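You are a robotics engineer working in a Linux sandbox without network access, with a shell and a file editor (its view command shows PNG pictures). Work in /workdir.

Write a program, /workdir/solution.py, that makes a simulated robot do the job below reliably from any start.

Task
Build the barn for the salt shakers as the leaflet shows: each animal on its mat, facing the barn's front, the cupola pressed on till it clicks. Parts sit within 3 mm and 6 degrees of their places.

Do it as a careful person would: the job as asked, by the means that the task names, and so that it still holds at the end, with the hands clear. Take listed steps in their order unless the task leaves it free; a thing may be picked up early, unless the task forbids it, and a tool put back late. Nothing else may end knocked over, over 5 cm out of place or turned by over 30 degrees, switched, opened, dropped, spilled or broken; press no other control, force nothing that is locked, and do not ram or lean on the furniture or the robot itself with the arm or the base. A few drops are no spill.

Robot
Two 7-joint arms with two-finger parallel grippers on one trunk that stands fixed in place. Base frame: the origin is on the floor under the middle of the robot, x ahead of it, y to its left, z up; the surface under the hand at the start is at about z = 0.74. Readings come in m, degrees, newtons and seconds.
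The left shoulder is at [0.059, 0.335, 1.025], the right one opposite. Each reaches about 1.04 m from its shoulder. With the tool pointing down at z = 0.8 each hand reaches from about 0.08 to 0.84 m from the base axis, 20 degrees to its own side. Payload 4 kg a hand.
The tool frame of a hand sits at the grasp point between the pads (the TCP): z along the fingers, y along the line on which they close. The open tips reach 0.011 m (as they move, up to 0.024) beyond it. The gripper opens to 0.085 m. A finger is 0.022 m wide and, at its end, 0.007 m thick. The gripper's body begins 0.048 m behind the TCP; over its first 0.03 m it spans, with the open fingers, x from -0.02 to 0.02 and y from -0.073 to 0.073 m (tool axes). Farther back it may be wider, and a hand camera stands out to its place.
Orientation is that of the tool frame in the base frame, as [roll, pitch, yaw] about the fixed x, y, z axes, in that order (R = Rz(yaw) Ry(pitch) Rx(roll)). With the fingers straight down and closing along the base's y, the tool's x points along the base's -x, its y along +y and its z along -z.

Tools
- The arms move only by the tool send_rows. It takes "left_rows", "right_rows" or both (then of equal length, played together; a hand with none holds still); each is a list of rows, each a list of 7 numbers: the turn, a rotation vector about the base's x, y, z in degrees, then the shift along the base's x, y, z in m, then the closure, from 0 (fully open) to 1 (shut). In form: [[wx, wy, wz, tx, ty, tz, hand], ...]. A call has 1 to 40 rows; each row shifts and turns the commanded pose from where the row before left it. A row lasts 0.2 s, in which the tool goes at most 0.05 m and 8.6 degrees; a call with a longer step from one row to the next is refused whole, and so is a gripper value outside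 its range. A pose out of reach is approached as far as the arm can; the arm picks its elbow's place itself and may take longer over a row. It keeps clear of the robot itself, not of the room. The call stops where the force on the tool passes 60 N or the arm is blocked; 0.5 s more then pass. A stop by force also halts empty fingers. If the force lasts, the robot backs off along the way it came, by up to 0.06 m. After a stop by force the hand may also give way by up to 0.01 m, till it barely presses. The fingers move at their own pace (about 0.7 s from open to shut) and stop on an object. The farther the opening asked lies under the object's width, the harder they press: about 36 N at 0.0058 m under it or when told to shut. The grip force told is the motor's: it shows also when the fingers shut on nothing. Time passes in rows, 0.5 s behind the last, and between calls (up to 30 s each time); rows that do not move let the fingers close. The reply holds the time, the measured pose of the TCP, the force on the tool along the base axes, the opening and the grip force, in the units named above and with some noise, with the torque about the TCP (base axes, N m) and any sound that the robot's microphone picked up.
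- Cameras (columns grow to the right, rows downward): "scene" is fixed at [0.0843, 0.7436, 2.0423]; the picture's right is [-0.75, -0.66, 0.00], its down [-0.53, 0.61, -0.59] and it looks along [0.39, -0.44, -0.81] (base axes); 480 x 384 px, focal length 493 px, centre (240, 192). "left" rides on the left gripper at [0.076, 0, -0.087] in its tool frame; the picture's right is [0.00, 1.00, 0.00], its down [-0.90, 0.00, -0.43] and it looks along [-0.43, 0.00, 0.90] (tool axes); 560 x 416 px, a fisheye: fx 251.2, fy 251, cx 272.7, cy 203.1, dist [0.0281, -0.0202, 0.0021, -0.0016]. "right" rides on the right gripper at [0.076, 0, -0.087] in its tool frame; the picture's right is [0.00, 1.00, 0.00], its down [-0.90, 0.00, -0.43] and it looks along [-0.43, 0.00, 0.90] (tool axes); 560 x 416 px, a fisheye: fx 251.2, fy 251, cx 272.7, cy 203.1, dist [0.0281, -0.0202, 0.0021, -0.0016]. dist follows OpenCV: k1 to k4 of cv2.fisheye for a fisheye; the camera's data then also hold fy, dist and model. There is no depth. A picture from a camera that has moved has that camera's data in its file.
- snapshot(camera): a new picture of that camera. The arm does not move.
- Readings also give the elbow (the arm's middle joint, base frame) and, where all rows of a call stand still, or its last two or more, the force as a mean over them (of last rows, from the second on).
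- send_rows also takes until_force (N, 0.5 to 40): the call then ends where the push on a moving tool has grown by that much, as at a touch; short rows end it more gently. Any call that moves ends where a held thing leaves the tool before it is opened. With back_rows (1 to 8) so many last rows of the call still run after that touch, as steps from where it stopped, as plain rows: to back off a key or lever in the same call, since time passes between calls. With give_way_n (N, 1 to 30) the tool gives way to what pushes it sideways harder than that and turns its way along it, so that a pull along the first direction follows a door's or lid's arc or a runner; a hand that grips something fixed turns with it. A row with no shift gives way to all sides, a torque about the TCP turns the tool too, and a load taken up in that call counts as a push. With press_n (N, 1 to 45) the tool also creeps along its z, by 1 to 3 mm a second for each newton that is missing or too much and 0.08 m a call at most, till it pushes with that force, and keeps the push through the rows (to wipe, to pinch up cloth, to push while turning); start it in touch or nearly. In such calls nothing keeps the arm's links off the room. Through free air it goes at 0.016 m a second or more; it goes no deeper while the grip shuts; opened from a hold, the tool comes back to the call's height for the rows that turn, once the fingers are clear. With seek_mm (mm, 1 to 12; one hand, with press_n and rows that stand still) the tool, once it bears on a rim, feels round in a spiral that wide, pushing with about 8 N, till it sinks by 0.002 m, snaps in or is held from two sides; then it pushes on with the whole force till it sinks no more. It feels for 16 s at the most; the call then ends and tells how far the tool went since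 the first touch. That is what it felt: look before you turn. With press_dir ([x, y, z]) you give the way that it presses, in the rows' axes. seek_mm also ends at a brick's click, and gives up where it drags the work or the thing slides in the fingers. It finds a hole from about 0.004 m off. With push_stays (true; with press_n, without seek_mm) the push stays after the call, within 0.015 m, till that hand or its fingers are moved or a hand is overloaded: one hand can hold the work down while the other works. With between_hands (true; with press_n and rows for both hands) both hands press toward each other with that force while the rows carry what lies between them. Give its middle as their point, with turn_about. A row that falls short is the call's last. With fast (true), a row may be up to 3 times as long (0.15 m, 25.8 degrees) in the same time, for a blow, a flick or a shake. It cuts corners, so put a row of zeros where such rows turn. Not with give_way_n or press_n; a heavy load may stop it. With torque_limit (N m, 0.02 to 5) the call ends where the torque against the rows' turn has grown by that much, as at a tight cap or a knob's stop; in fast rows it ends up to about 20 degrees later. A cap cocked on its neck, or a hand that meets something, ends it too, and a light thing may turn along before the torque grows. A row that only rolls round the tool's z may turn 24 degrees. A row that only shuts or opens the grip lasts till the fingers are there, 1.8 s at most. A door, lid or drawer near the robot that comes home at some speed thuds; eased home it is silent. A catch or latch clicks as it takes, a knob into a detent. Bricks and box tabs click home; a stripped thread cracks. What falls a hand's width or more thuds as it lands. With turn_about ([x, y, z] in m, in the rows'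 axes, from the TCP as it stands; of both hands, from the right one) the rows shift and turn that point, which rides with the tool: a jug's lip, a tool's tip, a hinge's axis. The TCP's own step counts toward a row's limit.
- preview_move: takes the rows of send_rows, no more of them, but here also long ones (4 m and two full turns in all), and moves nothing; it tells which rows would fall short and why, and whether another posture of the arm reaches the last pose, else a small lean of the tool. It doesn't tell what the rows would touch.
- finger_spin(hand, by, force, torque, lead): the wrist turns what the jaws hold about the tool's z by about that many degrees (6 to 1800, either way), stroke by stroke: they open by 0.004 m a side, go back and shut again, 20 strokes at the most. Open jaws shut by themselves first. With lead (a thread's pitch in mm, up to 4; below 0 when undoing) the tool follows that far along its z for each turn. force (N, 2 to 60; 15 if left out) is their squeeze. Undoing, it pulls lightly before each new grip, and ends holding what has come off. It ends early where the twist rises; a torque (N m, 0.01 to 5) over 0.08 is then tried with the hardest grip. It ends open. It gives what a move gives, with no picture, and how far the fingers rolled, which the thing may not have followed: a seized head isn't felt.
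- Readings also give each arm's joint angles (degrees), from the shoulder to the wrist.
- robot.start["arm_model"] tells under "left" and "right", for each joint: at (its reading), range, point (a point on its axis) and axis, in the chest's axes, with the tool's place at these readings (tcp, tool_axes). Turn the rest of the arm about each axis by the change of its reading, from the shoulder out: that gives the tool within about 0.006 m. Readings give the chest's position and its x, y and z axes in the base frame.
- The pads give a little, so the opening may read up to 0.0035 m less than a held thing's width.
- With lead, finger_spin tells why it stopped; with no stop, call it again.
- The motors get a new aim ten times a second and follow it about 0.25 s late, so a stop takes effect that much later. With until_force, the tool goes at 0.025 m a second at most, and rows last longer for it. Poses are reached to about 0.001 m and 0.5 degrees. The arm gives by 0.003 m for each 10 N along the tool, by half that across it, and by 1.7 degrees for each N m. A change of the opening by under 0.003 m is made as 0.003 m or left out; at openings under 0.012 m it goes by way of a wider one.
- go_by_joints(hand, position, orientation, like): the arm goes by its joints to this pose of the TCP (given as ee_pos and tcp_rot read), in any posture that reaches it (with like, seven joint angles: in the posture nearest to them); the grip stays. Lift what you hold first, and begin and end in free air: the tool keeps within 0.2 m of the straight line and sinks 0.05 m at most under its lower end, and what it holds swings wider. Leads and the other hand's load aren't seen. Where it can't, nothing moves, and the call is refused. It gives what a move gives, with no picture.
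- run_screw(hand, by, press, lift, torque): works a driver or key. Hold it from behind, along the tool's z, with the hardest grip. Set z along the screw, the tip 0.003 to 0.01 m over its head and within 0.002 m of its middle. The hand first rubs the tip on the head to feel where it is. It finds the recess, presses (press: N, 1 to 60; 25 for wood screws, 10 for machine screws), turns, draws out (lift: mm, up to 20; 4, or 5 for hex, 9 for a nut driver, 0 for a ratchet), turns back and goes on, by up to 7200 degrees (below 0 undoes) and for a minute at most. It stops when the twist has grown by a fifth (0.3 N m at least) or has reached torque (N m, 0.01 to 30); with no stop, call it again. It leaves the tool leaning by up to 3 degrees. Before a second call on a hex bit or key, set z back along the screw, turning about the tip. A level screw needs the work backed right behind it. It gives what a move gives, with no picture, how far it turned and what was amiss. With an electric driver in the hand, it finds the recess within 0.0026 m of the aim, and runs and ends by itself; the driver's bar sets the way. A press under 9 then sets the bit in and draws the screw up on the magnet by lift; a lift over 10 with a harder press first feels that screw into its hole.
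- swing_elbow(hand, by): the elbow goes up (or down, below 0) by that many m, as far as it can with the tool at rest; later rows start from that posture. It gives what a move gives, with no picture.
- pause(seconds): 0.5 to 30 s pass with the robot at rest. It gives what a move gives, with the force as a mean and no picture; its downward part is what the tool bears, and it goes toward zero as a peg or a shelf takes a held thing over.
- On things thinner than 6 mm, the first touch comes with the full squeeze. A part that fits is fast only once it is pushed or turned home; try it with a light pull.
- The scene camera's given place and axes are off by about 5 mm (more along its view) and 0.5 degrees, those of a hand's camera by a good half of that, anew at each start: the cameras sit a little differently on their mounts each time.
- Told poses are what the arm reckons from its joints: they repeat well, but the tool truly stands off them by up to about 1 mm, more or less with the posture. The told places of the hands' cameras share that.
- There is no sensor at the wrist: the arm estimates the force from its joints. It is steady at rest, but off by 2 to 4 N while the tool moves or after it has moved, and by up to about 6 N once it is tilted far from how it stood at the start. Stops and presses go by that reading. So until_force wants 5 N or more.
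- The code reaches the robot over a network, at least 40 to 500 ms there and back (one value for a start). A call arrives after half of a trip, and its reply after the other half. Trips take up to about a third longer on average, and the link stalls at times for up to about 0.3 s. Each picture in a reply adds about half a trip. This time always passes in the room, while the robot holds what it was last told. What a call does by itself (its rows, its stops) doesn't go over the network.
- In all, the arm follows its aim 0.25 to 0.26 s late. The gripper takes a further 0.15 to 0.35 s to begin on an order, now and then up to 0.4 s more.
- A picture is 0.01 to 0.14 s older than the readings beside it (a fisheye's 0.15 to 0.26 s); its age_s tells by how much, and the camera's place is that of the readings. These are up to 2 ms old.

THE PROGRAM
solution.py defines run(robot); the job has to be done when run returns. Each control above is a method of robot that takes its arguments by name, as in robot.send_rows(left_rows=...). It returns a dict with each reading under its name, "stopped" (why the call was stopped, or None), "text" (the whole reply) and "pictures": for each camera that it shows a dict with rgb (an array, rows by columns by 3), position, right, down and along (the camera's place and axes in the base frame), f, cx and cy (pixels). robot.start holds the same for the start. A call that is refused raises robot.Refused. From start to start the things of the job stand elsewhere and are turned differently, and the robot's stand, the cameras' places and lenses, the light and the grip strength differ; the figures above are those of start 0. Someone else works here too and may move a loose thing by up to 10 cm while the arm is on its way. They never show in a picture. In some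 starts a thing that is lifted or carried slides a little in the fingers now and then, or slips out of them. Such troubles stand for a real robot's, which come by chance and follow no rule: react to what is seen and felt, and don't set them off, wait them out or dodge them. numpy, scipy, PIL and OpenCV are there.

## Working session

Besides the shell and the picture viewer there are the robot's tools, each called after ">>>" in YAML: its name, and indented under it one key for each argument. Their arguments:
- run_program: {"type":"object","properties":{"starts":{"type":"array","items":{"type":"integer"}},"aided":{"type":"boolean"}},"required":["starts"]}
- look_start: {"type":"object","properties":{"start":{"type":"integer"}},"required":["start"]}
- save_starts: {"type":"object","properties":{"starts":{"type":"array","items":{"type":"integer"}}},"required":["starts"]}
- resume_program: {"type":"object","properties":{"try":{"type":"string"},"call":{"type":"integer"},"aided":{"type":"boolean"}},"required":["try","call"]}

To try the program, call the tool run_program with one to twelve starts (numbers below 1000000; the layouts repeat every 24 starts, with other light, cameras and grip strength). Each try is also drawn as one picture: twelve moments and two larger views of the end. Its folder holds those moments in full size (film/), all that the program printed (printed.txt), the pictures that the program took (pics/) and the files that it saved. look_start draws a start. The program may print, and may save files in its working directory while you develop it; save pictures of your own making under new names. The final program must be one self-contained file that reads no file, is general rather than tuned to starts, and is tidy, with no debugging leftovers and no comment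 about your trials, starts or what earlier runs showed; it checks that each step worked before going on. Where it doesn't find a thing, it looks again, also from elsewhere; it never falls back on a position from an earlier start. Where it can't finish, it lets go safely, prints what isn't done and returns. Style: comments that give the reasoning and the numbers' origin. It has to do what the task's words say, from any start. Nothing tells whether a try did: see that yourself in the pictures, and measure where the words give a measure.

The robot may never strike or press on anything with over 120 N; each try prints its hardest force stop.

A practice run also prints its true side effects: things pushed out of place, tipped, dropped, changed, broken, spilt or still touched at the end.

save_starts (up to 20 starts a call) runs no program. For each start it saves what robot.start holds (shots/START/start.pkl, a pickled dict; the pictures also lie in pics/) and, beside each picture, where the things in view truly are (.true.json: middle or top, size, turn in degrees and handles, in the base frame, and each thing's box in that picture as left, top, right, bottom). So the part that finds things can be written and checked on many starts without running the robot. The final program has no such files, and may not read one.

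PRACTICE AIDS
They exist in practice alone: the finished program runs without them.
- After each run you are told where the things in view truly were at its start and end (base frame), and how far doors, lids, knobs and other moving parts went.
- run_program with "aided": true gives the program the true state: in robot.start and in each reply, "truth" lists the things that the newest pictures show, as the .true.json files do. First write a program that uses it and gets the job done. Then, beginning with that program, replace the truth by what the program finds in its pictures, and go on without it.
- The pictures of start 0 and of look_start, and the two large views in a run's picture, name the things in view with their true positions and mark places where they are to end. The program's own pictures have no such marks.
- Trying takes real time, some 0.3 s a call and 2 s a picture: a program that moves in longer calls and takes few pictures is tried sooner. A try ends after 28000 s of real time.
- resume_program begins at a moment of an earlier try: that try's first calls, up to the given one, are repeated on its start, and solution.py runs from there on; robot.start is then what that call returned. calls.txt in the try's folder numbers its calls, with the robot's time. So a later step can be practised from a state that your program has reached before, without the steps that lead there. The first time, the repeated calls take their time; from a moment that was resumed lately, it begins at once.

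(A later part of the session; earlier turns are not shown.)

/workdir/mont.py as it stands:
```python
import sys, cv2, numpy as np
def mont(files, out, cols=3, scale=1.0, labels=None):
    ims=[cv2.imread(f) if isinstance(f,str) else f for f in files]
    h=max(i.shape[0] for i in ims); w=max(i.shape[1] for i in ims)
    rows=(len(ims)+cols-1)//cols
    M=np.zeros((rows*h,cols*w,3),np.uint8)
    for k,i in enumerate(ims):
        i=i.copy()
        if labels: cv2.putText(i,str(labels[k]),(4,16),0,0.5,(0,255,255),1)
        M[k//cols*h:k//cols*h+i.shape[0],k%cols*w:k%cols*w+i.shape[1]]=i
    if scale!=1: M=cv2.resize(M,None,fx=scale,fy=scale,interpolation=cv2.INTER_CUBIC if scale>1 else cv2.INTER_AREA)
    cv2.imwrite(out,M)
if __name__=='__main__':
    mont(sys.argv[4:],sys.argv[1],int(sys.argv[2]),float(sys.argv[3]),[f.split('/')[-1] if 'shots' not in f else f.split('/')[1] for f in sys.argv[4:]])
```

```bash
cd /workdir && cat dev/overlay.py; cat dev/mock.py; cat dev/lab.py; ls dev; cat dev/ed.py
```

```text
# ---- development overlay ----
import pickle, base64, traceback, time as _time
np.set_printoptions(precision=1, suppress=True, linewidth=250)
_D = dict(n=0, t=0.0, truth={}, events=[], ckpt={}, f=None, b=None, pres=[])
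def _log(*a):
    print('%4d %6.1f' % (_D['n'], _D['t']), *a, file=_D['f'], flush=True)
def _six(T): return np.r_[T[:3, 3], Rotation.from_matrix(T[:3, :3]).as_rotvec(degrees=True)]
def _xyy(T): return np.array([*T[:3, 3], heading(T)])
class _Spy:
    def __init__(s, r): s._r = r; s.start = r.start; s.Refused = r.Refused
    def __getattr__(s, k):
        f = getattr(s._r, k)
        def g(**a):
            try: r = f(**a)
            except s._r.Refused as e: _D['n'] += 1; _log('REFUSED', k, e); raise
            _D['n'] += 1; _D['t'] = r.get('time', _D['t'])
            for t in r.get('truth') or []: _D['truth'].setdefault(t['name'], []).append((_D['n'], np.array(t['centre']) * 1000, t.get('yaw')))
            if k == 'snapshot': r['pictures'][a['camera']]['n'] = (_D['n'], a['camera']); return r
            h = 'left' if 'left_rows' in a or a.get('hand') == 'left' else 'right'
            extra = [l for l in r['text'].splitlines() if not l.startswith(('left_', 'right_', 'time', 'chest')) and l.strip() and 'joints allow' not in l]
            _log('   .', h[0], k if k != 'send_rows' else len(a[h + '_rows']), {x: y for x, y in a.items() if x in ('until_force', 'press_n', 'seek_mm')} or '', np.array(r[h + '_ee_pos']) * 1000,
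                 'F', np.array(r[h + '_ft_force']), 'w%.1f' % (r[h + '_width'] * 1000), 'q', np.round(r[h + '_joint angles']).astype(int), ' | '.join(extra)[:300])
            return r
        return g
def _wrap(cls, name, after=None, before=None):
    old = getattr(cls, name)
    def new(self, *a, **k):
        c = before(self, *a, **k) if before else None
        try: r = old(self, *a, **k)
        except Setback as e: _log('!!', name, e); raise
        if after: after(self, r, c, *a, **k)
        return r
    setattr(cls, name, new)
_presence = presence
def presence(*a, **k):
    p = _presence(*a, **k); _D['pres'].append(p); return p
_hp = Hand.picture
def _picture(self, shot=None):
    shot = shot or self.snapshot(); p = _hp(self, shot); p.n = shot[0].get('n'); o = _D['b'].other(self)
    p.meta = (p.n, p.camera, shot[1], self.width, o.pose, o.width); return p
Hand.picture = _picture
def _event(kind, name, T, pictures, **more):
    b = _D['b']; _D['events'].append(dict(kind=kind, name=name, T=T, n=_D['n'], pics=[p.meta for p in pictures], poses=dict(b.scene.poses), supports=dict(b.scene.supports), loads=[(h.load, h.pose @ h.held) for h in b.hands if h.load], **more))
def _refit(s, r, T0, name, pictures, *a, **k):
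    _log('refit', name, r, 'p%.2f' % _D['pres'][-1], 'moved', _xyy(inv(T0) @ s.poses[name]), 'at', _xyy(s.poses[name])); _event('refit', name, T0, pictures)
_wrap(Scene, 'refit', _refit, lambda s, name, *a, **k: s.poses[name])
_wrap(Scene, 'shows', lambda s, r, c, name, *a: _log('shows', name, r, 'p%.2f' % _D['pres'][-1]))
def _search(s, r, c, name, pictures, centre, reach, *a):
    _log('search', name, a, 'p%.2f' % r[0], None if r[1] is None else (_xyy(r[1]), r[1][2, :3]), 'cpu %.0f' % (_time.process_time() - c)); _event('search', name, r[1], pictures)
for _m in ('search', 'search_fallen'): _wrap(Scene, _m, _search, lambda *a: _time.process_time())
_wrap(Scene, 'take_stock', None, lambda s, name, pictures, reach: _event('stock', name, s.poses[name], pictures))
def _measure(s, r, c, name, guesses, pictures, support, *a):
    r = r[1]
    rel = _six(inv(s.scene.poses['base'] @ STEPS[name].places[0]) @ r) if support else ''
    _log('measure', name, 'views', [p.n[0] for p in pictures], 'p%.2f' % _D['pres'][-1], 'shift', _six(inv(guesses[0]) @ r), 'rel', rel); _event('measure', name, r, pictures)
_wrap(Looker, 'measure', _measure, lambda s, name, guesses, pictures, *a: _event('guess', name, guesses[0], pictures))
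_wrap(Handler, 'lower', lambda s, r, c, h, tool, *a: _log('lower', r, 'above %.1f' % (h.pose - tool)[2, 3]))
def _grip(s, name, where, hand, grasp, way):
    _log('GRIP', name, hand.side, 'tip', apply(grasp.tool, (0, 0, tip_reach(grasp.width))), 'w %.1f' % grasp.width, 'lean %.0f' % angle((where() @ grasp.tool)[:3, 2], (0, 0, -1)), 'open %.0f margin %.1f' % way[:2])
_wrap(Handler, 'grip', None, _grip)
_wrap(Handler, 'plan', lambda s, r, c, name, goals: _log('plan', name, r and ('%.1f' % r.cost, r.hand.side, r.then and r.meeting[:3, 3]), 'cpu %.0f' % (_time.process_time() - c)), lambda *a: _time.process_time())
_wrap(Handler, 'recover', None, lambda s, e: (_log('!!!!! RECOVER', s.job, e), _checkpoint(s, 'recover', e)))
def _state(b):
    hands = [{k: tuple(v) if k == 'grasp' and v else v for k, v in h.__dict__.items() if k not in ('link', 'arm')} for h in b.hands]
    return dict(scene=b.scene.__dict__, hands=hands, own={k: v for k, v in b.__dict__.items() if k not in ('link', 'hands', 'scene', 'errand') and not callable(v)}, clicks=b.link.clicks)
def _save():
    pickle.dump({k: _D[k] for k in ('truth', 'events', 'ckpt')}, open('dev.pkl', 'wb'))
def _checkpoint(s, key, e=None):
    st = _state(s)
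    if isinstance(e, Missing): st['missing'] = (e.name, e.last)
    _D['ckpt'].setdefault((_D['n'], key), pickle.dumps(st)); _save()
def _job(title):
    def before(s, *a):
        key = a[0] if a else title
        if not (a and key in s.scene.poses and s.in_place(key)):
            if key == _STOP: raise SystemExit
            _checkpoint(s, key); _log('=====', key)
    return before
_DROPS = None
_send = Hand.send
def _dropping(self, path, **o):
    if self.load and _D.get('drop') is not None and 'press_n' not in o and not _D['b'].other(self).load:
        d = np.cumsum([apart(A, B)[0] for A, B in zip([self.aim, *path], path)])
        if d[-1] > _D['drop']:
            k = int(np.argmax(d > _D['drop'])); _D['drop'] = None; _log('DROP', self.load, 'at', (path[k] @ self.held)[:3, 3])
            if k > 30: _send(self, path[:k - 10]); path, k = path[k - 10:], 10
            part = (path + [path[-1]] * 3)[:k + 3]; wide = max(0, 1 - (self.width + 12) / OPEN)
            rows = [[*turn_between(A, B), *(B[:3, 3] - A[:3, 3]) / 1000, 1 if i < k else wide] for i, (A, B) in enumerate(zip([self.aim, *part], part))]
            for r in (rows, [[0] * 6 + [1]]): self.link.call('send_rows', **{self.side + '_rows': np.array(r, float).tolist()})
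            self.aim = self.pose; self.check_load(part); raise Setback('drop failed')
        _D['drop'] -= d[-1]
    return _send(self, path, **o)
Hand.send = _dropping
def _arm_drop(s, r, c, name, *a):
    _D['drop'] = None
    if _DROPS and name not in _D['seen'] and _D['rng'].random() < _DROPS.get(name, _DROPS.get('*', 0)): _D['drop'] = _D['rng'].uniform(10, 480)
    _D['seen'].add(name)
_wrap(Handler, 'take', _arm_drop)
_RESUME = None
_STOP = None
_TEST = None
def run(robot):
    _D['f'] = open('log.txt', 'w'); t0 = _time.process_time()
    b = _D['b'] = Builder(_Spy(robot)); _D['seen'] = set(); _D['rng'] = np.random.default_rng(int(sum(p['rgb'].sum() for p in robot.start.get('pictures', {}).values())))
    for m in ('lay_base', 'fit_in', 'click_on'): _wrap(Builder, m, None, _job(m))
    if _RESUME:
        (n, key), blob = pickle.loads(base64.b64decode(_RESUME)); st = pickle.loads(blob); _D['n'] = n
        b.scene.__dict__.update(st['scene']); b.__dict__.update(st['own']); b.link.clicks = st['clicks']
        for h, d in zip(b.hands, st['hands']): h.__dict__.update(d); h.grasp = h.grasp and Grasp(*h.grasp)
        if 'left_ee_pos' not in robot.start: b.link.call('pause', seconds=0.5)
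        if 'missing' in st:
            def first():
                del b.assemble; raise Missing(st['missing'][0], 'resumed', st['missing'][1])
            b.assemble = first
    if _TEST: exec(_TEST, globals() | dict(b=b))
    try: b.build()
    except SystemExit: pass
    except Exception: print(traceback.format_exc()[-600:]); _log(traceback.format_exc())
    _save(); print('calls', _D['n'], 't %.0f' % _D['t'], 'cpu %.0f' % (_time.process_time() - t0))
"kinematic mock with perfect vision: tests the planning alone. usage: python dev/mock.py layouts..."
exec(open('/workdir/dev/lab.py').read())
import traceback
class Fake:
    class Refused(Exception): pass
    def __init__(s,n):
        st=pickle.load(open(f'/workdir/shots/{n}/start.pkl','rb')); s.start={k:v for k,v in st.items() if k!='pictures'}; s.r=dict(s.start); s.T={}; s.t=0; s.calls=0; s.w={}
        for h in('left','right'): s.T[h]=pose(*np.array(st[h+'_ee_pos'])*1000,*st[h+'_tcp_rot'][::-1])
    def upd(s,h):
        T=s.T[h]; s.r=dict(s.r); s.r[h+'_ee_pos']=T[:3,3]/1000; s.r[h+'_tcp_rot']=Rotation.from_matrix(T[:3,:3]).as_euler('xyz',degrees=True)
        s.r[h+'_joint angles']=Arm(h).joints(T)
    def pause(s,seconds): return s.r
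    def go_by_joints(s,hand,position,orientation,like):
        s.T[hand]=pose(*np.array(position)*1000,*orientation[::-1]); s.upd(hand); s.r['stopped']=None; s.r['text']=''; return s.r
    def send_rows(s,left_rows=None,right_rows=None,until_force=None,**kw):
        h='left' if left_rows else 'right'; s.calls+=1; s.t+=0.7
        for r in left_rows or right_rows:
            assert norm(r[3:6])<=0.05 and norm(r[:3])<=8.6,r
            s.T[h]=frame(s.T[h][:3,3]+np.array(r[3:6])*1000,spin(r[:3])@s.T[h][:3,:3]); s.t+=max(.2,norm(r[3:6])/.025 if until_force else 0)
        s.upd(h); s.r[h+'_width']=s.w.get(h,0)/1000 if r[6]==1 else OPEN*(1-r[6])/1000; s.r['stopped']=None; s.r['text']='heard: snap'
        if r[6]<1: s.w[h]=0
        return s.r
TB='-t' in sys.argv
class Pic:
    def __init__(s,cam): s.camera=cam; s.riders=[]
class M(Builder):
    def survey(s):
        for h in s.hands: s.unfold(h)
        o=layout(s.n)
        if s.n in LEAF: o['leaflet']=pose(*LEAF[s.n][:2],746,LEAF[s.n][2],roll=-30)
        for k in RESTS:
            if k in o: s.scene.enter(k,pose(*o[k][:2,3],yaw=heading(o[k]))@RESTS[k])
        s.scene.refit=s.scene.shows=lambda *a,**k:True
    def picture(s,hand,shot=None): s.pics+=1; return Pic(hand.pose@hand.mount)
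    def measure(s,name,guesses,pictures,*a):
        if len(pictures)<2: s.log.append('ONEVIEW')
        return 0.9,guesses[0]
    def lower(s,hand,tool,support): hand.feel(between(hand.aim,tool,2,2)); return True
    def grip(s,name,where,hand,grasp,way):
        old=hand.feel; oo=hand.open_to
        def open_to(w): s.link.robot.w[hand.side]=(grasp.settled or grasp).width; oo(w)
        hand.open_to=open_to
        if grasp.felt:
            g=where()@grasp.tool; up=where()[:3,:3]@grasp.up; hand.feel=lambda path,force=7:old([T for T in path if (T-g)[:3,3]@up>=-.5],force)
        super().grip(name,where,hand,grasp,way); hand.__dict__.pop('feel',None); del hand.open_to; s.way=way
    def recover(s,e):
        if TB: traceback.print_exception(e)
        pickle.dump((s.scene.__dict__|dict(refit=None,shows=None),[(h.aim,h.load,h.grasp and tuple(h.grasp),h.width) for h in s.hands]),open(f'/workdir/v/fail{s.n}.pkl','wb')); raise RuntimeError('%s: %s'%(s.job,e))
    def carry(s,name,goals,support=None,plan=None):
        start=s.scene.poses[name]; t=time.time(); room=s.scene.room([name]); super().carry(name,goals,support,plan); p=s.errand.plan; g=goals()[p.goal]
        q=p.then or p; w1=access(name,start,p.grasp,room); w2=access(name,g,q.grasp,room); tip=lambda p:apply(p.grasp.tool,(0,0,tip_reach(p.grasp.width))).round()
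        lean=lambda T,p:angle((T@p.grasp.tool)[:3,2],(0,0,-1))
        s.log.append('%-14s %s tip%s w%.0f lean %2.0f/%2.0f ease %.1f/%.1f margin %.1f/%.1f cost %.1f to %s'%(name,p.hand.side[0],tip(p),p.grasp.width,lean(start,p),lean(g,q),p.hand.arm.ease(start@p.grasp.tool),q.hand.arm.ease(g@q.grasp.tool),w1.margin,w2.margin,p.cost,xyy(g).round()))
        if p.then: s.log.append('   RELAY tip%s at %s leans %.0f/%.0f ease %.1f/%.1f margin %.1f'%(tip(q),p.meeting[:3,3].round(),lean(p.meeting,p),lean(p.meeting,q),*(x.hand.arm.ease(p.meeting@x.grasp.tool) for x in (p,q)),s.way.margin))
        s.costs.append((round(p.cost,1),name+'*'*bool(p.then)))
LEAF={0:(790,440,-80),12:(795,437,-93),1:(900,360,-90),3:(790,400,-90),4:(850,400,-85),8:(760,500,-90),16:(748,400,-87)}
def make(n):
    b=M(Fake(n)); b.n=n; b.log=[]; b.costs=[]; b.pics=0; return b
if __name__=='__main__':
  V='-v' in sys.argv; import io
  for n in [int(a) for a in sys.argv[1:] if a[0]!='-']:
    b=make(n); f=b.link.robot; t=time.time(); res='OK'
    try:
        with contextlib.redirect_stdout(io.StringIO()): b.build()
    except RuntimeError as e: res='FAIL %s'%e
    except Exception: res=traceback.format_exc()
    if V: print('\n'.join(b.log))
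    print(n,res,'base',xyy(b.scene.poses.get('base',I4)).round(),'moves',len(b.costs),'oneview',b.log.count('ONEVIEW'),'sim %.0fs calls %d pics %d cpu %.0fs'%(f.t,f.calls,b.pics,time.time()-t),[(float(c),k) for c,k in sorted(b.costs)[-3:] if c>2],flush=True)
    pickle.dump(b.scene.poses,open(f'/workdir/v/end{n}.pkl','wb'))
"dev helpers on top of the src pieces"
import glob,pickle,json,sys,time,os
os.environ.setdefault('OMP_NUM_THREADS','1'); os.environ.setdefault('OPENBLAS_NUM_THREADS','1')
sys.path.insert(0,'/workdir')
for _f in sorted(glob.glob('/workdir/src/*.py')): exec(compile(open(_f).read(),_f,'exec'))
from mont import mont
np.set_printoptions(precision=2,suppress=True,linewidth=200)
def told_cam(c):
    R=np.array([c['right'],c['down'],c['along']]).T; U,_,V=np.linalg.svd(R)
    return frame(np.array(c['position'])*1000,U@V)
def d6(d): return frame(d[:3],spin(np.array(d[3:6],float)))
def to6(T): return np.r_[T[:3,3],Rotation.from_matrix(T[:3,:3]).as_rotvec(degrees=True)]
def survey_pics(n): return pickle.load(open(glob.glob(f'/workdir/runs/00[89]_start{n}/shots.pkl')[0],'rb'))
def shots(r): return pickle.load(open(f'/workdir/runs/{r}/shots.pkl','rb'))
def xyy(T): return np.array([*T[:3,3],heading(T)])
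def view_of(pic,target,half,n):
    o=pic.camera[:3,3]; d=norm(target-o); p=2*half/d/n
    return View(aimed(o,np.array(target,float)),p,-p*(n-1)/2,-p*(n-1)/2,n,n)
def outline(view,things):
    col,near,own=draw(view,things)
    l=np.log(col+10); e=np.zeros(near.shape,bool)
    e[:,1:]|=(np.abs(l[:,1:]-l[:,:-1]).max(2)>0.07)|(np.abs(near[:,1:]-near[:,:-1])>0.02*near[:,1:]); e[1:]|=(np.abs(l[1:]-l[:-1]).max(2)>0.07)|(np.abs(near[1:]-near[:-1])>0.02*near[1:])
    return e,col
def overlay(pic,things,target,half,n=300,gamma=0.8,view=None,both=False,alpha=0.6):
    v=view or view_of(pic,target,half,n); rgb,_=v.take(pic); im=np.clip(255*(np.maximum(rgb,0)/255)**gamma,0,255)
    e,col=outline(v,things+pic.riders); raw=im.copy(); im[e]=im[e]*(1-alpha)+alpha*np.array([0,255,255])
    if both: im=np.vstack([raw,np.clip(255*(col/255)**gamma,0,255),im]) if both==2 else np.vstack([raw,im])
    return np.uint8(im[...,::-1])
def shape_fit(build,p0,sig,views,iters=6,times=2,verbose=True,step=None,blur=1.15,freeze=None):
    """build(p,k) -> (things, others, picture) for view k. views: list of View. sig: prior sd per parameter"""
    p=np.array(p0,float); sig=np.array(sig,float); free=np.flatnonzero(sig)
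    step=np.minimum(sig*0.3,np.where(sig>=8,2.0,0.3)) if step is None else np.array(step,float)
    def rend(p,k,full=False):
        th,ot,pic,v=build(p,k,views[k]); col,near,own=draw(v.finer(times),th+ot)
        e=edges(cv2.resize(col,(v.width,v.height),interpolation=cv2.INTER_AREA),blur)
        if not full: return e
        own=cv2.resize(own,(v.width,v.height),interpolation=cv2.INTER_NEAREST_EXACT); near=cv2.resize(near,(v.width,v.height),interpolation=cv2.INTER_NEAREST_EXACT)
        mine=(own>=0)&(own<len(th)); rgb,inside=v.take(pic); sp=cv2.dilate(near*mine,np.ones((7,7),np.uint8))
        return e,edges(rgb,0.8),(sp>0)&~grown(~inside|((near*~mine>1.04*sp)&(sp>0)),3)
    for it in range(iters):
        H=np.zeros((len(free),)*2); g=np.zeros(len(free)); S=np.zeros(3)
        for k in range(len(views)):
            e,s,m=rend(p,k,True); B=lambda a:cv2.GaussianBlur(a,(0,0),2.5)
            es,ee,ss=B((e*s).sum(2)),B((e*e).sum(2)),B((s*s).sum(2))
            gain=np.clip(es/(ee+0.02),0,1.3); w=1/(0.1+np.maximum(ss-gain*es,0)); m&=ee>0.05
            gw=(gain*np.sqrt(w))[m][:,None]; r=((s-gain[...,None]*e)[m]*np.sqrt(w[m])[:,None]).ravel()
            S+=[(e*s)[m].sum(),(e*e)[m].sum(),(s*s)[m].sum()]
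            J=np.zeros((len(free),len(r)),np.float32)
            for j,i in enumerate(free):
                if freeze and freeze(i,k): continue
                a=p.copy(); a[i]+=step[i]; b=p.copy(); b[i]-=step[i]
                J[j]=((rend(a,k)-rend(b,k))[m]*gw).ravel()/(2*step[i])
            H+=J@J.T; g+=J@r
        H=H/60+np.diag(1/sig[free]**2); g=g/60-(p-p0)[free]/sig[free]**2
        d=np.linalg.solve(H,g); d=np.clip(d*1.2,-4*step[free],4*step[free]); p[free]+=d
        if verbose: print(it,'score %.3f'%(S[0]/np.sqrt(S[1]*S[2])),'max step %.2f'%np.abs(d/step[free]).max(),flush=True)
    sd=np.zeros(len(p)); sd[free]=np.sqrt(np.diag(np.linalg.inv(H)))
    return p,sd
I4=np.eye(4); DOWN=pose(pitch=180)
CAL=pickle.load(open('/workdir/dev/calib.pkl','rb'))
CAL[(15,'right')]=np.load('/workdir/dev/c15r.npy')[:6]
def mk(c,n,blur=0.8):
    T=told_cam(c); w=c.get('width',0.0852)*1000; w=OPEN if w>84 else round(w)
    return Picture(c,T@d6(CAL[(n,c['hand'])]),[(gripper(w),T@inv(MOUNT))],blur)
def truth(S):
    o={}
    for c in S:
        for t in c.get('truth') or []:
            if t not in o.setdefault(t['name'],[]): o[t['name']].append(t)
    return o
def tpose(t,z): return pose(t['centre'][0]*1000,t['centre'][1]*1000,z,t['yaw'])
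import re
class Snip:
    "source with «value» or «value|sd» marks; the snippet must set PARTS=[(shape,pose)..]"
    def __init__(s,src):
        s.bits=re.split('«(.*?)»',src); m=[b.split('|') for b in s.bits[1::2]]
        s.p=np.array([float(a[0]) for a in m]); s.sig=np.array([float(a[1]) if len(a)>1 else 2. for a in m]); s.cache={}
    def text(s,p,nd=None,marks=False):
        b=list(s.bits)
        f=lambda v:repr(float(v)) if nd is None else ('%g'%(round(v,nd)+0))
        b[1::2]=[('«%s|%g»'%(f(v),g) if marks else f(v)) for v,g in zip(p,s.sig)]
        return ''.join(b)
    def make(s,p=None):
        p=s.p if p is None else p; k=p.tobytes()
        if k not in s.cache:
            if len(s.cache)>400: s.cache.clear()
            env=dict(globals()); exec(s.text(p),env); s.cache[k]=env['PARTS']
        return s.cache[k]
def snip_fit(sn,pics,poses,views,others=None,iters=4,times=2,blur=1.1):
    def build(p,k,v): return [(s,poses[k]@q) for s,q in sn.make(p)],(others[k] if others else [])+pics[k].riders,pics[k],v
    sn.p,sd=shape_fit(build,sn.p,sn.sig,views,iters=iters,times=times,blur=blur); return sd
def auto_view(pic,parts,T,c=1): return Match(pic,[(s,T@q) for s,q in parts],[],c).view
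def colours(pics,things_k,views):
    "median seen colour for each drawn colour, relative to the table/ref"
    acc={}
    for p,th,v in zip(pics,things_k,views):
        col,near,own=draw(v,th+p.riders); flat=draw(v,[(Shape(*s.solids,shaded=False),T) for s,T in th]+p.riders)[0]; rgb,ins=v.take(p)
        key=(flat@[65536,256,1]).astype(int)
        for k in np.unique(key):
            m=cv2.erode(np.uint8((key==k)&ins),np.ones((2,2),np.uint8))>0
            if m.sum()>3: acc.setdefault(k,[]).append(rgb[m]/(col[m]/flat[m]))
    return {(k>>16,(k>>8)&255,k&255):np.median(np.concatenate(v),0) for k,v in acc.items()}
def model_fit(name,pics,T0,rounds=2,freedom=(30,30,1,.5,.5,30),iters=2,times=1,others=None,joint=False,show=None):
    sn=Snip(open(f'/workdir/dev/s_{name}.txt').read())
    for r in range(rounds):
        if joint: poses=[fit(sn.make(),T0,pics,others or [],freedom=freedom).pose]*len(pics)
        else: poses=[fit(sn.make(),T0,[p],others or [],freedom=freedom).pose for p in pics]
        views=[auto_view(p,sn.make(),T) for p,T in zip(pics,poses)]
        sd=snip_fit(sn,pics,poses,views,others=[others]*len(pics) if others else None,iters=iters,times=times)
    print(sn.text(sn.p,1)); print(sd); print(np.mean([xyy(T) for T in poses],0),np.std([xyy(T) for T in poses],0))
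    open(f'/workdir/dev/s_{name}.out','w').write(sn.text(sn.p,2,True))
    th=[[(s,T@q) for s,q in sn.make()]+(others or []) for T in poses]
    c=colours(pics,th,views)
    for k,v in c.items(): print(tuple(map(int,k)),v.round())
    return sn,poses,th
def pix_ray(p,u,v):
    L=p.lens; x=(u+.5-L['cx'])/L['f']; y=(v+.5-L['cy'])/L['fy']; td=math.hypot(x,y); t=td
    for _ in range(8): t=td/np.polyval([*L['dist'][::-1],1],t*t)
    return p.camera[:3,:3]@[math.sin(t)*x/td,math.sin(t)*y/td,math.cos(t)]
def triang(obs):
    A=np.zeros((3,3)); b=np.zeros(3)
    for p,u,v in obs: d=pix_ray(p,u,v); P=np.eye(3)-np.outer(d,d); A+=P; b+=P@p.camera[:3,3]
    return np.linalg.solve(A,b)
def planar(p,T,w,h,res=0.25,step=10):
    "picture of the x-z plane of T"
    u=(np.arange(int(w/res))+.5)*res-w/2; v=h-(np.arange(int(h/res))+.5)*res
    P=np.dstack(np.broadcast_arrays(u[None],0*u[None],v[:,None])); U,V,ins=p.pixels(apply(inv(p.camera)@T,P))
    im=np.uint8(np.clip(255*(np.maximum(cv2.remap(p.rgb,U,V,cv2.INTER_CUBIC),0)/255)**.8,0,255))[...,::-1].copy()
    for x in range(-int(w/2/step)*step,int(w/2)+1,step):
        for z in range(0,h,step): cv2.drawMarker(im,(int((x+w/2)/res),int((h-z)/res)),(255,255,0),cv2.MARKER_CROSS,5 if x%50 or z%50 else 13,1)
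    return im
def layout(n):
    o=pickle.load(open(f'/workdir/dev/layouts/{n}.pkl','rb'))
    if n==2: o['vane']=pose(721,290,746.2,-114)@pose(0,8,roll=100)
    if n in(3,4,8,16): del o['leaflet']
    o['loft'][2,3]=740+LOFT_THICK
    for k,v in RACK_PLACES.items(): o[k]=o['rack']@pose(*v)
    return o
def topmap(o,res=4,extra=()):
    H=20000; v=View(frame((650,0,740+H),np.array([[0,-1,0],[-1,0,0],[0,0,-1.]])),res/H,-700/H,-450/H,int(1400/res),int(900/res))
    im=np.uint8(np.clip(draw(v,[(SHAPES[k],T) for k,T in o.items()]+list(extra))[0][...,::-1],0,255)).copy()
    px=lambda x,y:(int((700-y)/res),int((1100-x)/res))
    for s in(1,-1): cv2.circle(im,px(59,335*s),int(720/res),(255,0,0),1)
    for x in range(300,1100,100): cv2.line(im,px(x,10),px(x,-10),(0,0,0),1+(x==500))
    return im
def mosaic(pics,res=4,z=740):
    X,Y=np.meshgrid(1250-res*np.arange(int(1150/res)),850-res*np.arange(int(1700/res)),indexing='ij'); P=np.dstack([X,Y,0*X+z]); out=np.zeros((*X.shape,3),np.float32); best=np.full(X.shape,1e9)
    for p in pics:
        L=apply(inv(p.camera),P); u,v,ins=p.pixels(L); d=np.linalg.norm(L,axis=2)+400*((v>225)&(abs(u-273)>40)|(v>330)); m=ins&(d<best)
        out[m]=cv2.remap(p.rgb,u,v,cv2.INTER_LINEAR)[m]; best[m]=d[m]
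    im=np.uint8(np.clip(out[...,::-1],0,255)).copy()
    for x in range(200,1300,100):
        for y in range(-800,900,100): cv2.circle(im,(int((850-y)/res),int((1250-x)/res)),1+(x==500 or y==0),(255,255,0),-1)
    return im
def devrun(r): return pickle.load(open(f'/workdir/runs/{r}/dev.pkl','rb'))
def load_pic(r,meta):
    (n,side),cam,tool,w,op,ow=meta; f=picfile(r,n); assert side in f
    d=json.load(open(f[:-3]+'json')); d['rgb']=cv2.imread(f)[...,::-1]
    p=Picture(d,cam,[(gripper(round(w)),tool),(gripper(round(ow)),op),(WRIST,op)]); p.n=(n,side); return p
def event(r,kind,name,k=0):
    e=[e for e in devrun(r)['events'] if e['kind']==kind and e['name']==name][k]
    sc=Scene(); sc.poses,sc.supports=e['poses'],e['supports']
    return e,sc,[load_pic(r,m) for m in e['pics']]

def picfile(r,n):
    calls=[int(l.split()[0]) for l in open(f'/workdir/runs/{r}/calls.txt') if 'snapshot' in l]
    fs=sorted((f for f in glob.glob(f'/workdir/runs/{r}/pics/*.png') if '/000_' not in f),key=lambda f:int(os.path.basename(f).split('_')[0]))
    return dict(zip(calls[::-1],fs[::-1]))[n]
def run_fit(src,names,runs,kinds=('measure',),maxpics=16,rounds=2,iters=2,freedom=(2,2,2,1.5,1.5,1.5),pick=None):
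    "refit a shape's parameters on the pictures of measure events"
    sn=Snip(src); pics=[];poses=[];others=[]
    for r in runs:
        for e in devrun(r)['events']:
            if e['kind'] in kinds and e['name'] in names and (pick is None or pick(e)):
                sc=Scene(); sc.poses,sc.supports=e['poses'],e['supports']
                for m in e['pics']: pics.append(load_pic(r,m)); poses.append(e['T']); others.append(sc.things([e['name']]))
    idx=np.linspace(0,len(pics)-1,min(maxpics,len(pics))).round().astype(int); pics,poses,others=([a[i] for i in idx] for a in (pics,poses,others))
    for _ in range(rounds):
        poses=[fit(sn.make(),T,[p],o,freedom=freedom,levels=(3,1.7,1)).pose for p,T,o in zip(pics,poses,others)]
        views=[auto_view(p,sn.make(),T) for p,T in zip(pics,poses)]
        sd=snip_fit(sn,pics,poses,views,others=others,iters=iters,times=1)
    print(sn.text(sn.p,1)); print(sd)
    return sn,pics,poses,others
def ev(r,n,kind,k=0):
    e=[e for e in devrun(r)['events'] if e['n']==n and e['kind']==kind][k]
    sc=Scene(); sc.poses,sc.supports=e['poses'],e['supports']
    return e,sc,[load_pic(r,m) for m in e['pics']]
def pairs(P,things,c,half=50,n=210,gain=1.3):
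    ims=[]
    for p in P:
        f=n/2/half*norm(c-p.camera[:3,3]); v=View(aimed(p.camera[:3,3],c),1/f,-n/2/f,-n/2/f,n,n)
        ims.append(np.vstack([v.take(p)[0]*gain,draw(v,things+p.riders)[0]]))
    return np.uint8(np.clip(np.hstack(ims)[...,::-1],0,255))
def builder(r,key,k=0):
    "a Builder in the state of a checkpoint, without a robot"
    c=devrun(r)['ckpt']; st=pickle.loads([v for kk,v in c.items() if kk[1]==key][k])
    class R: start={f'{s}_{k}':v for s in('left','right') for k,v in {'ee_pos':[.4,.4,1.1],'tcp_rot':[180,0,180],'width':.085,'joint angles':[0]*7}.items()}
    b=Builder(R); b.scene.__dict__.update(st['scene']); b.__dict__.update(st['own'])
    for h,d in zip(b.hands,st['hands']): h.__dict__.update(d); h.grasp=h.grasp and Grasp(*h.grasp)
    return b
brief.py
c15l.npy
c15r.npy
calib.pkl
cam.py
data.py
ed.py
fail.py
fit_animal.py
gp.pkl
grip0.py
lab.py
layouts
mock.py
overlay.py
posture.py
pres.py
s_cow.out
s_cow.txt
s_cupola.out
s_cupola.txt
s_hen.out
s_hen.txt
s_loft.out
s_loft.txt
s_owl.out
s_owl.txt
s_pig.out
s_pig.txt
s_rabbit.out
s_rabbit.txt
s_rack.txt
s_roof.out
s_roof.txt
s_vane.out
s_vane.txt
slides.py
survey_test.py
test_vane.py
trace.py
x1.py
x2.py
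x3.py
x4.py
x5.py
xlib.py
def sub(f,a,b):
    f='/workdir/'+f; s=open(f).read(); assert s.count(a)==1,(f,a[:60],s.count(a)); open(f,'w').write(s.replace(a,b))
```

```bash
cd /workdir; cp -r src src_020
```

```text
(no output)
```

```bash
cd /workdir && cat dev/posture.py; python dev/posture.py 020_start50 020_start51 020_start53 020_start60 020_start46 2>&1 | cut -c1-220; cat dev/test_vane.py; cat dev/brief.py
```

```text
"python dev/posture.py RUN... : extremes of the joints, and rows that fell short"
import sys,re,glob,numpy as np
for r in sys.argv[1:]:
  for d in sorted(glob.glob(f'/workdir/runs/{r}*')):
    Q={'l':[],'r':[]}; short=[]
    for l in open(d+'/log.txt'):
        m=re.search(r'^ *(\d+).*   \. ([lr]) .* q \[([^]]*)\](.*)',l)
        if m:
            Q[m[2]].append([int(x) for x in m[3].split()])
            if 'out of reach' in m[4]: short.append(m[1]+m[2])
    print(d.split('/')[-1],*(f'{h} j1 {np.min(Q[h],0)[0]}..{np.max(Q[h],0)[0]} j2 {np.min(Q[h],0)[1]} j3 {np.min(Q[h],0)[2]}..{np.max(Q[h],0)[2]};' for h in 'lr'),*short[:8])
020_start50 l j1 -50..52 j2 4 j3 -58..18; r j1 -30..176 j2 -89 j3 -64..125; 470r 471r 472r 482r 505r 520r 523r 524r
020_start51 l j1 -78..86 j2 -36 j3 -77..52; r j1 -87..42 j2 -32 j3 -113..11;
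020_start53 l j1 -175..56 j2 -61 j3 -149..22; r j1 -29..86 j2 -10 j3 -62..67;
020_start60 l j1 -30..176 j2 -77 j3 -68..101; r j1 -31..64 j2 4 j3 -45..59; 497l 498l 499l 500l 511l 512l 513l 514l
020_start46 l j1 -47..86 j2 4 j3 -58..52; r j1 -32..82 j2 -3 j3 -50..64;

def assemble():
    b.once("survey", b.survey); b.job = 'vane'
    if not b.deliveries['vane', 'rack']:
        b.carry('vane', lambda: [b.scene.poses['rack'] @ pose(RACK_HOLE, yaw=y) for y in range(0, 360, 30)], 'rack')
    _log('vane in rack', _six(inv(b.scene.poses['rack']) @ b.scene.poses['vane'])); raise SystemExit
b.assemble = assemble
"python dev/brief.py RUN... : setbacks with context, low presences, final errors"
import sys,re,glob
for r in sys.argv[1:]:
  for d in sorted(glob.glob(f'/workdir/runs/{r}*')):
    L=[l.rstrip() for l in open(d+'/log.txt') if '   . ' not in l]; print('#####',d.split('/')[-1],L[-1][:12]); job=''
    for i,l in enumerate(L):
        if '=====' in l: job=l.split('===== ')[1]
        if 'RECOVER' in l:
            j=i
            while '!!' in L[j]: j-=1
            print('  ',L[j][:130]); print(l[:150])
```

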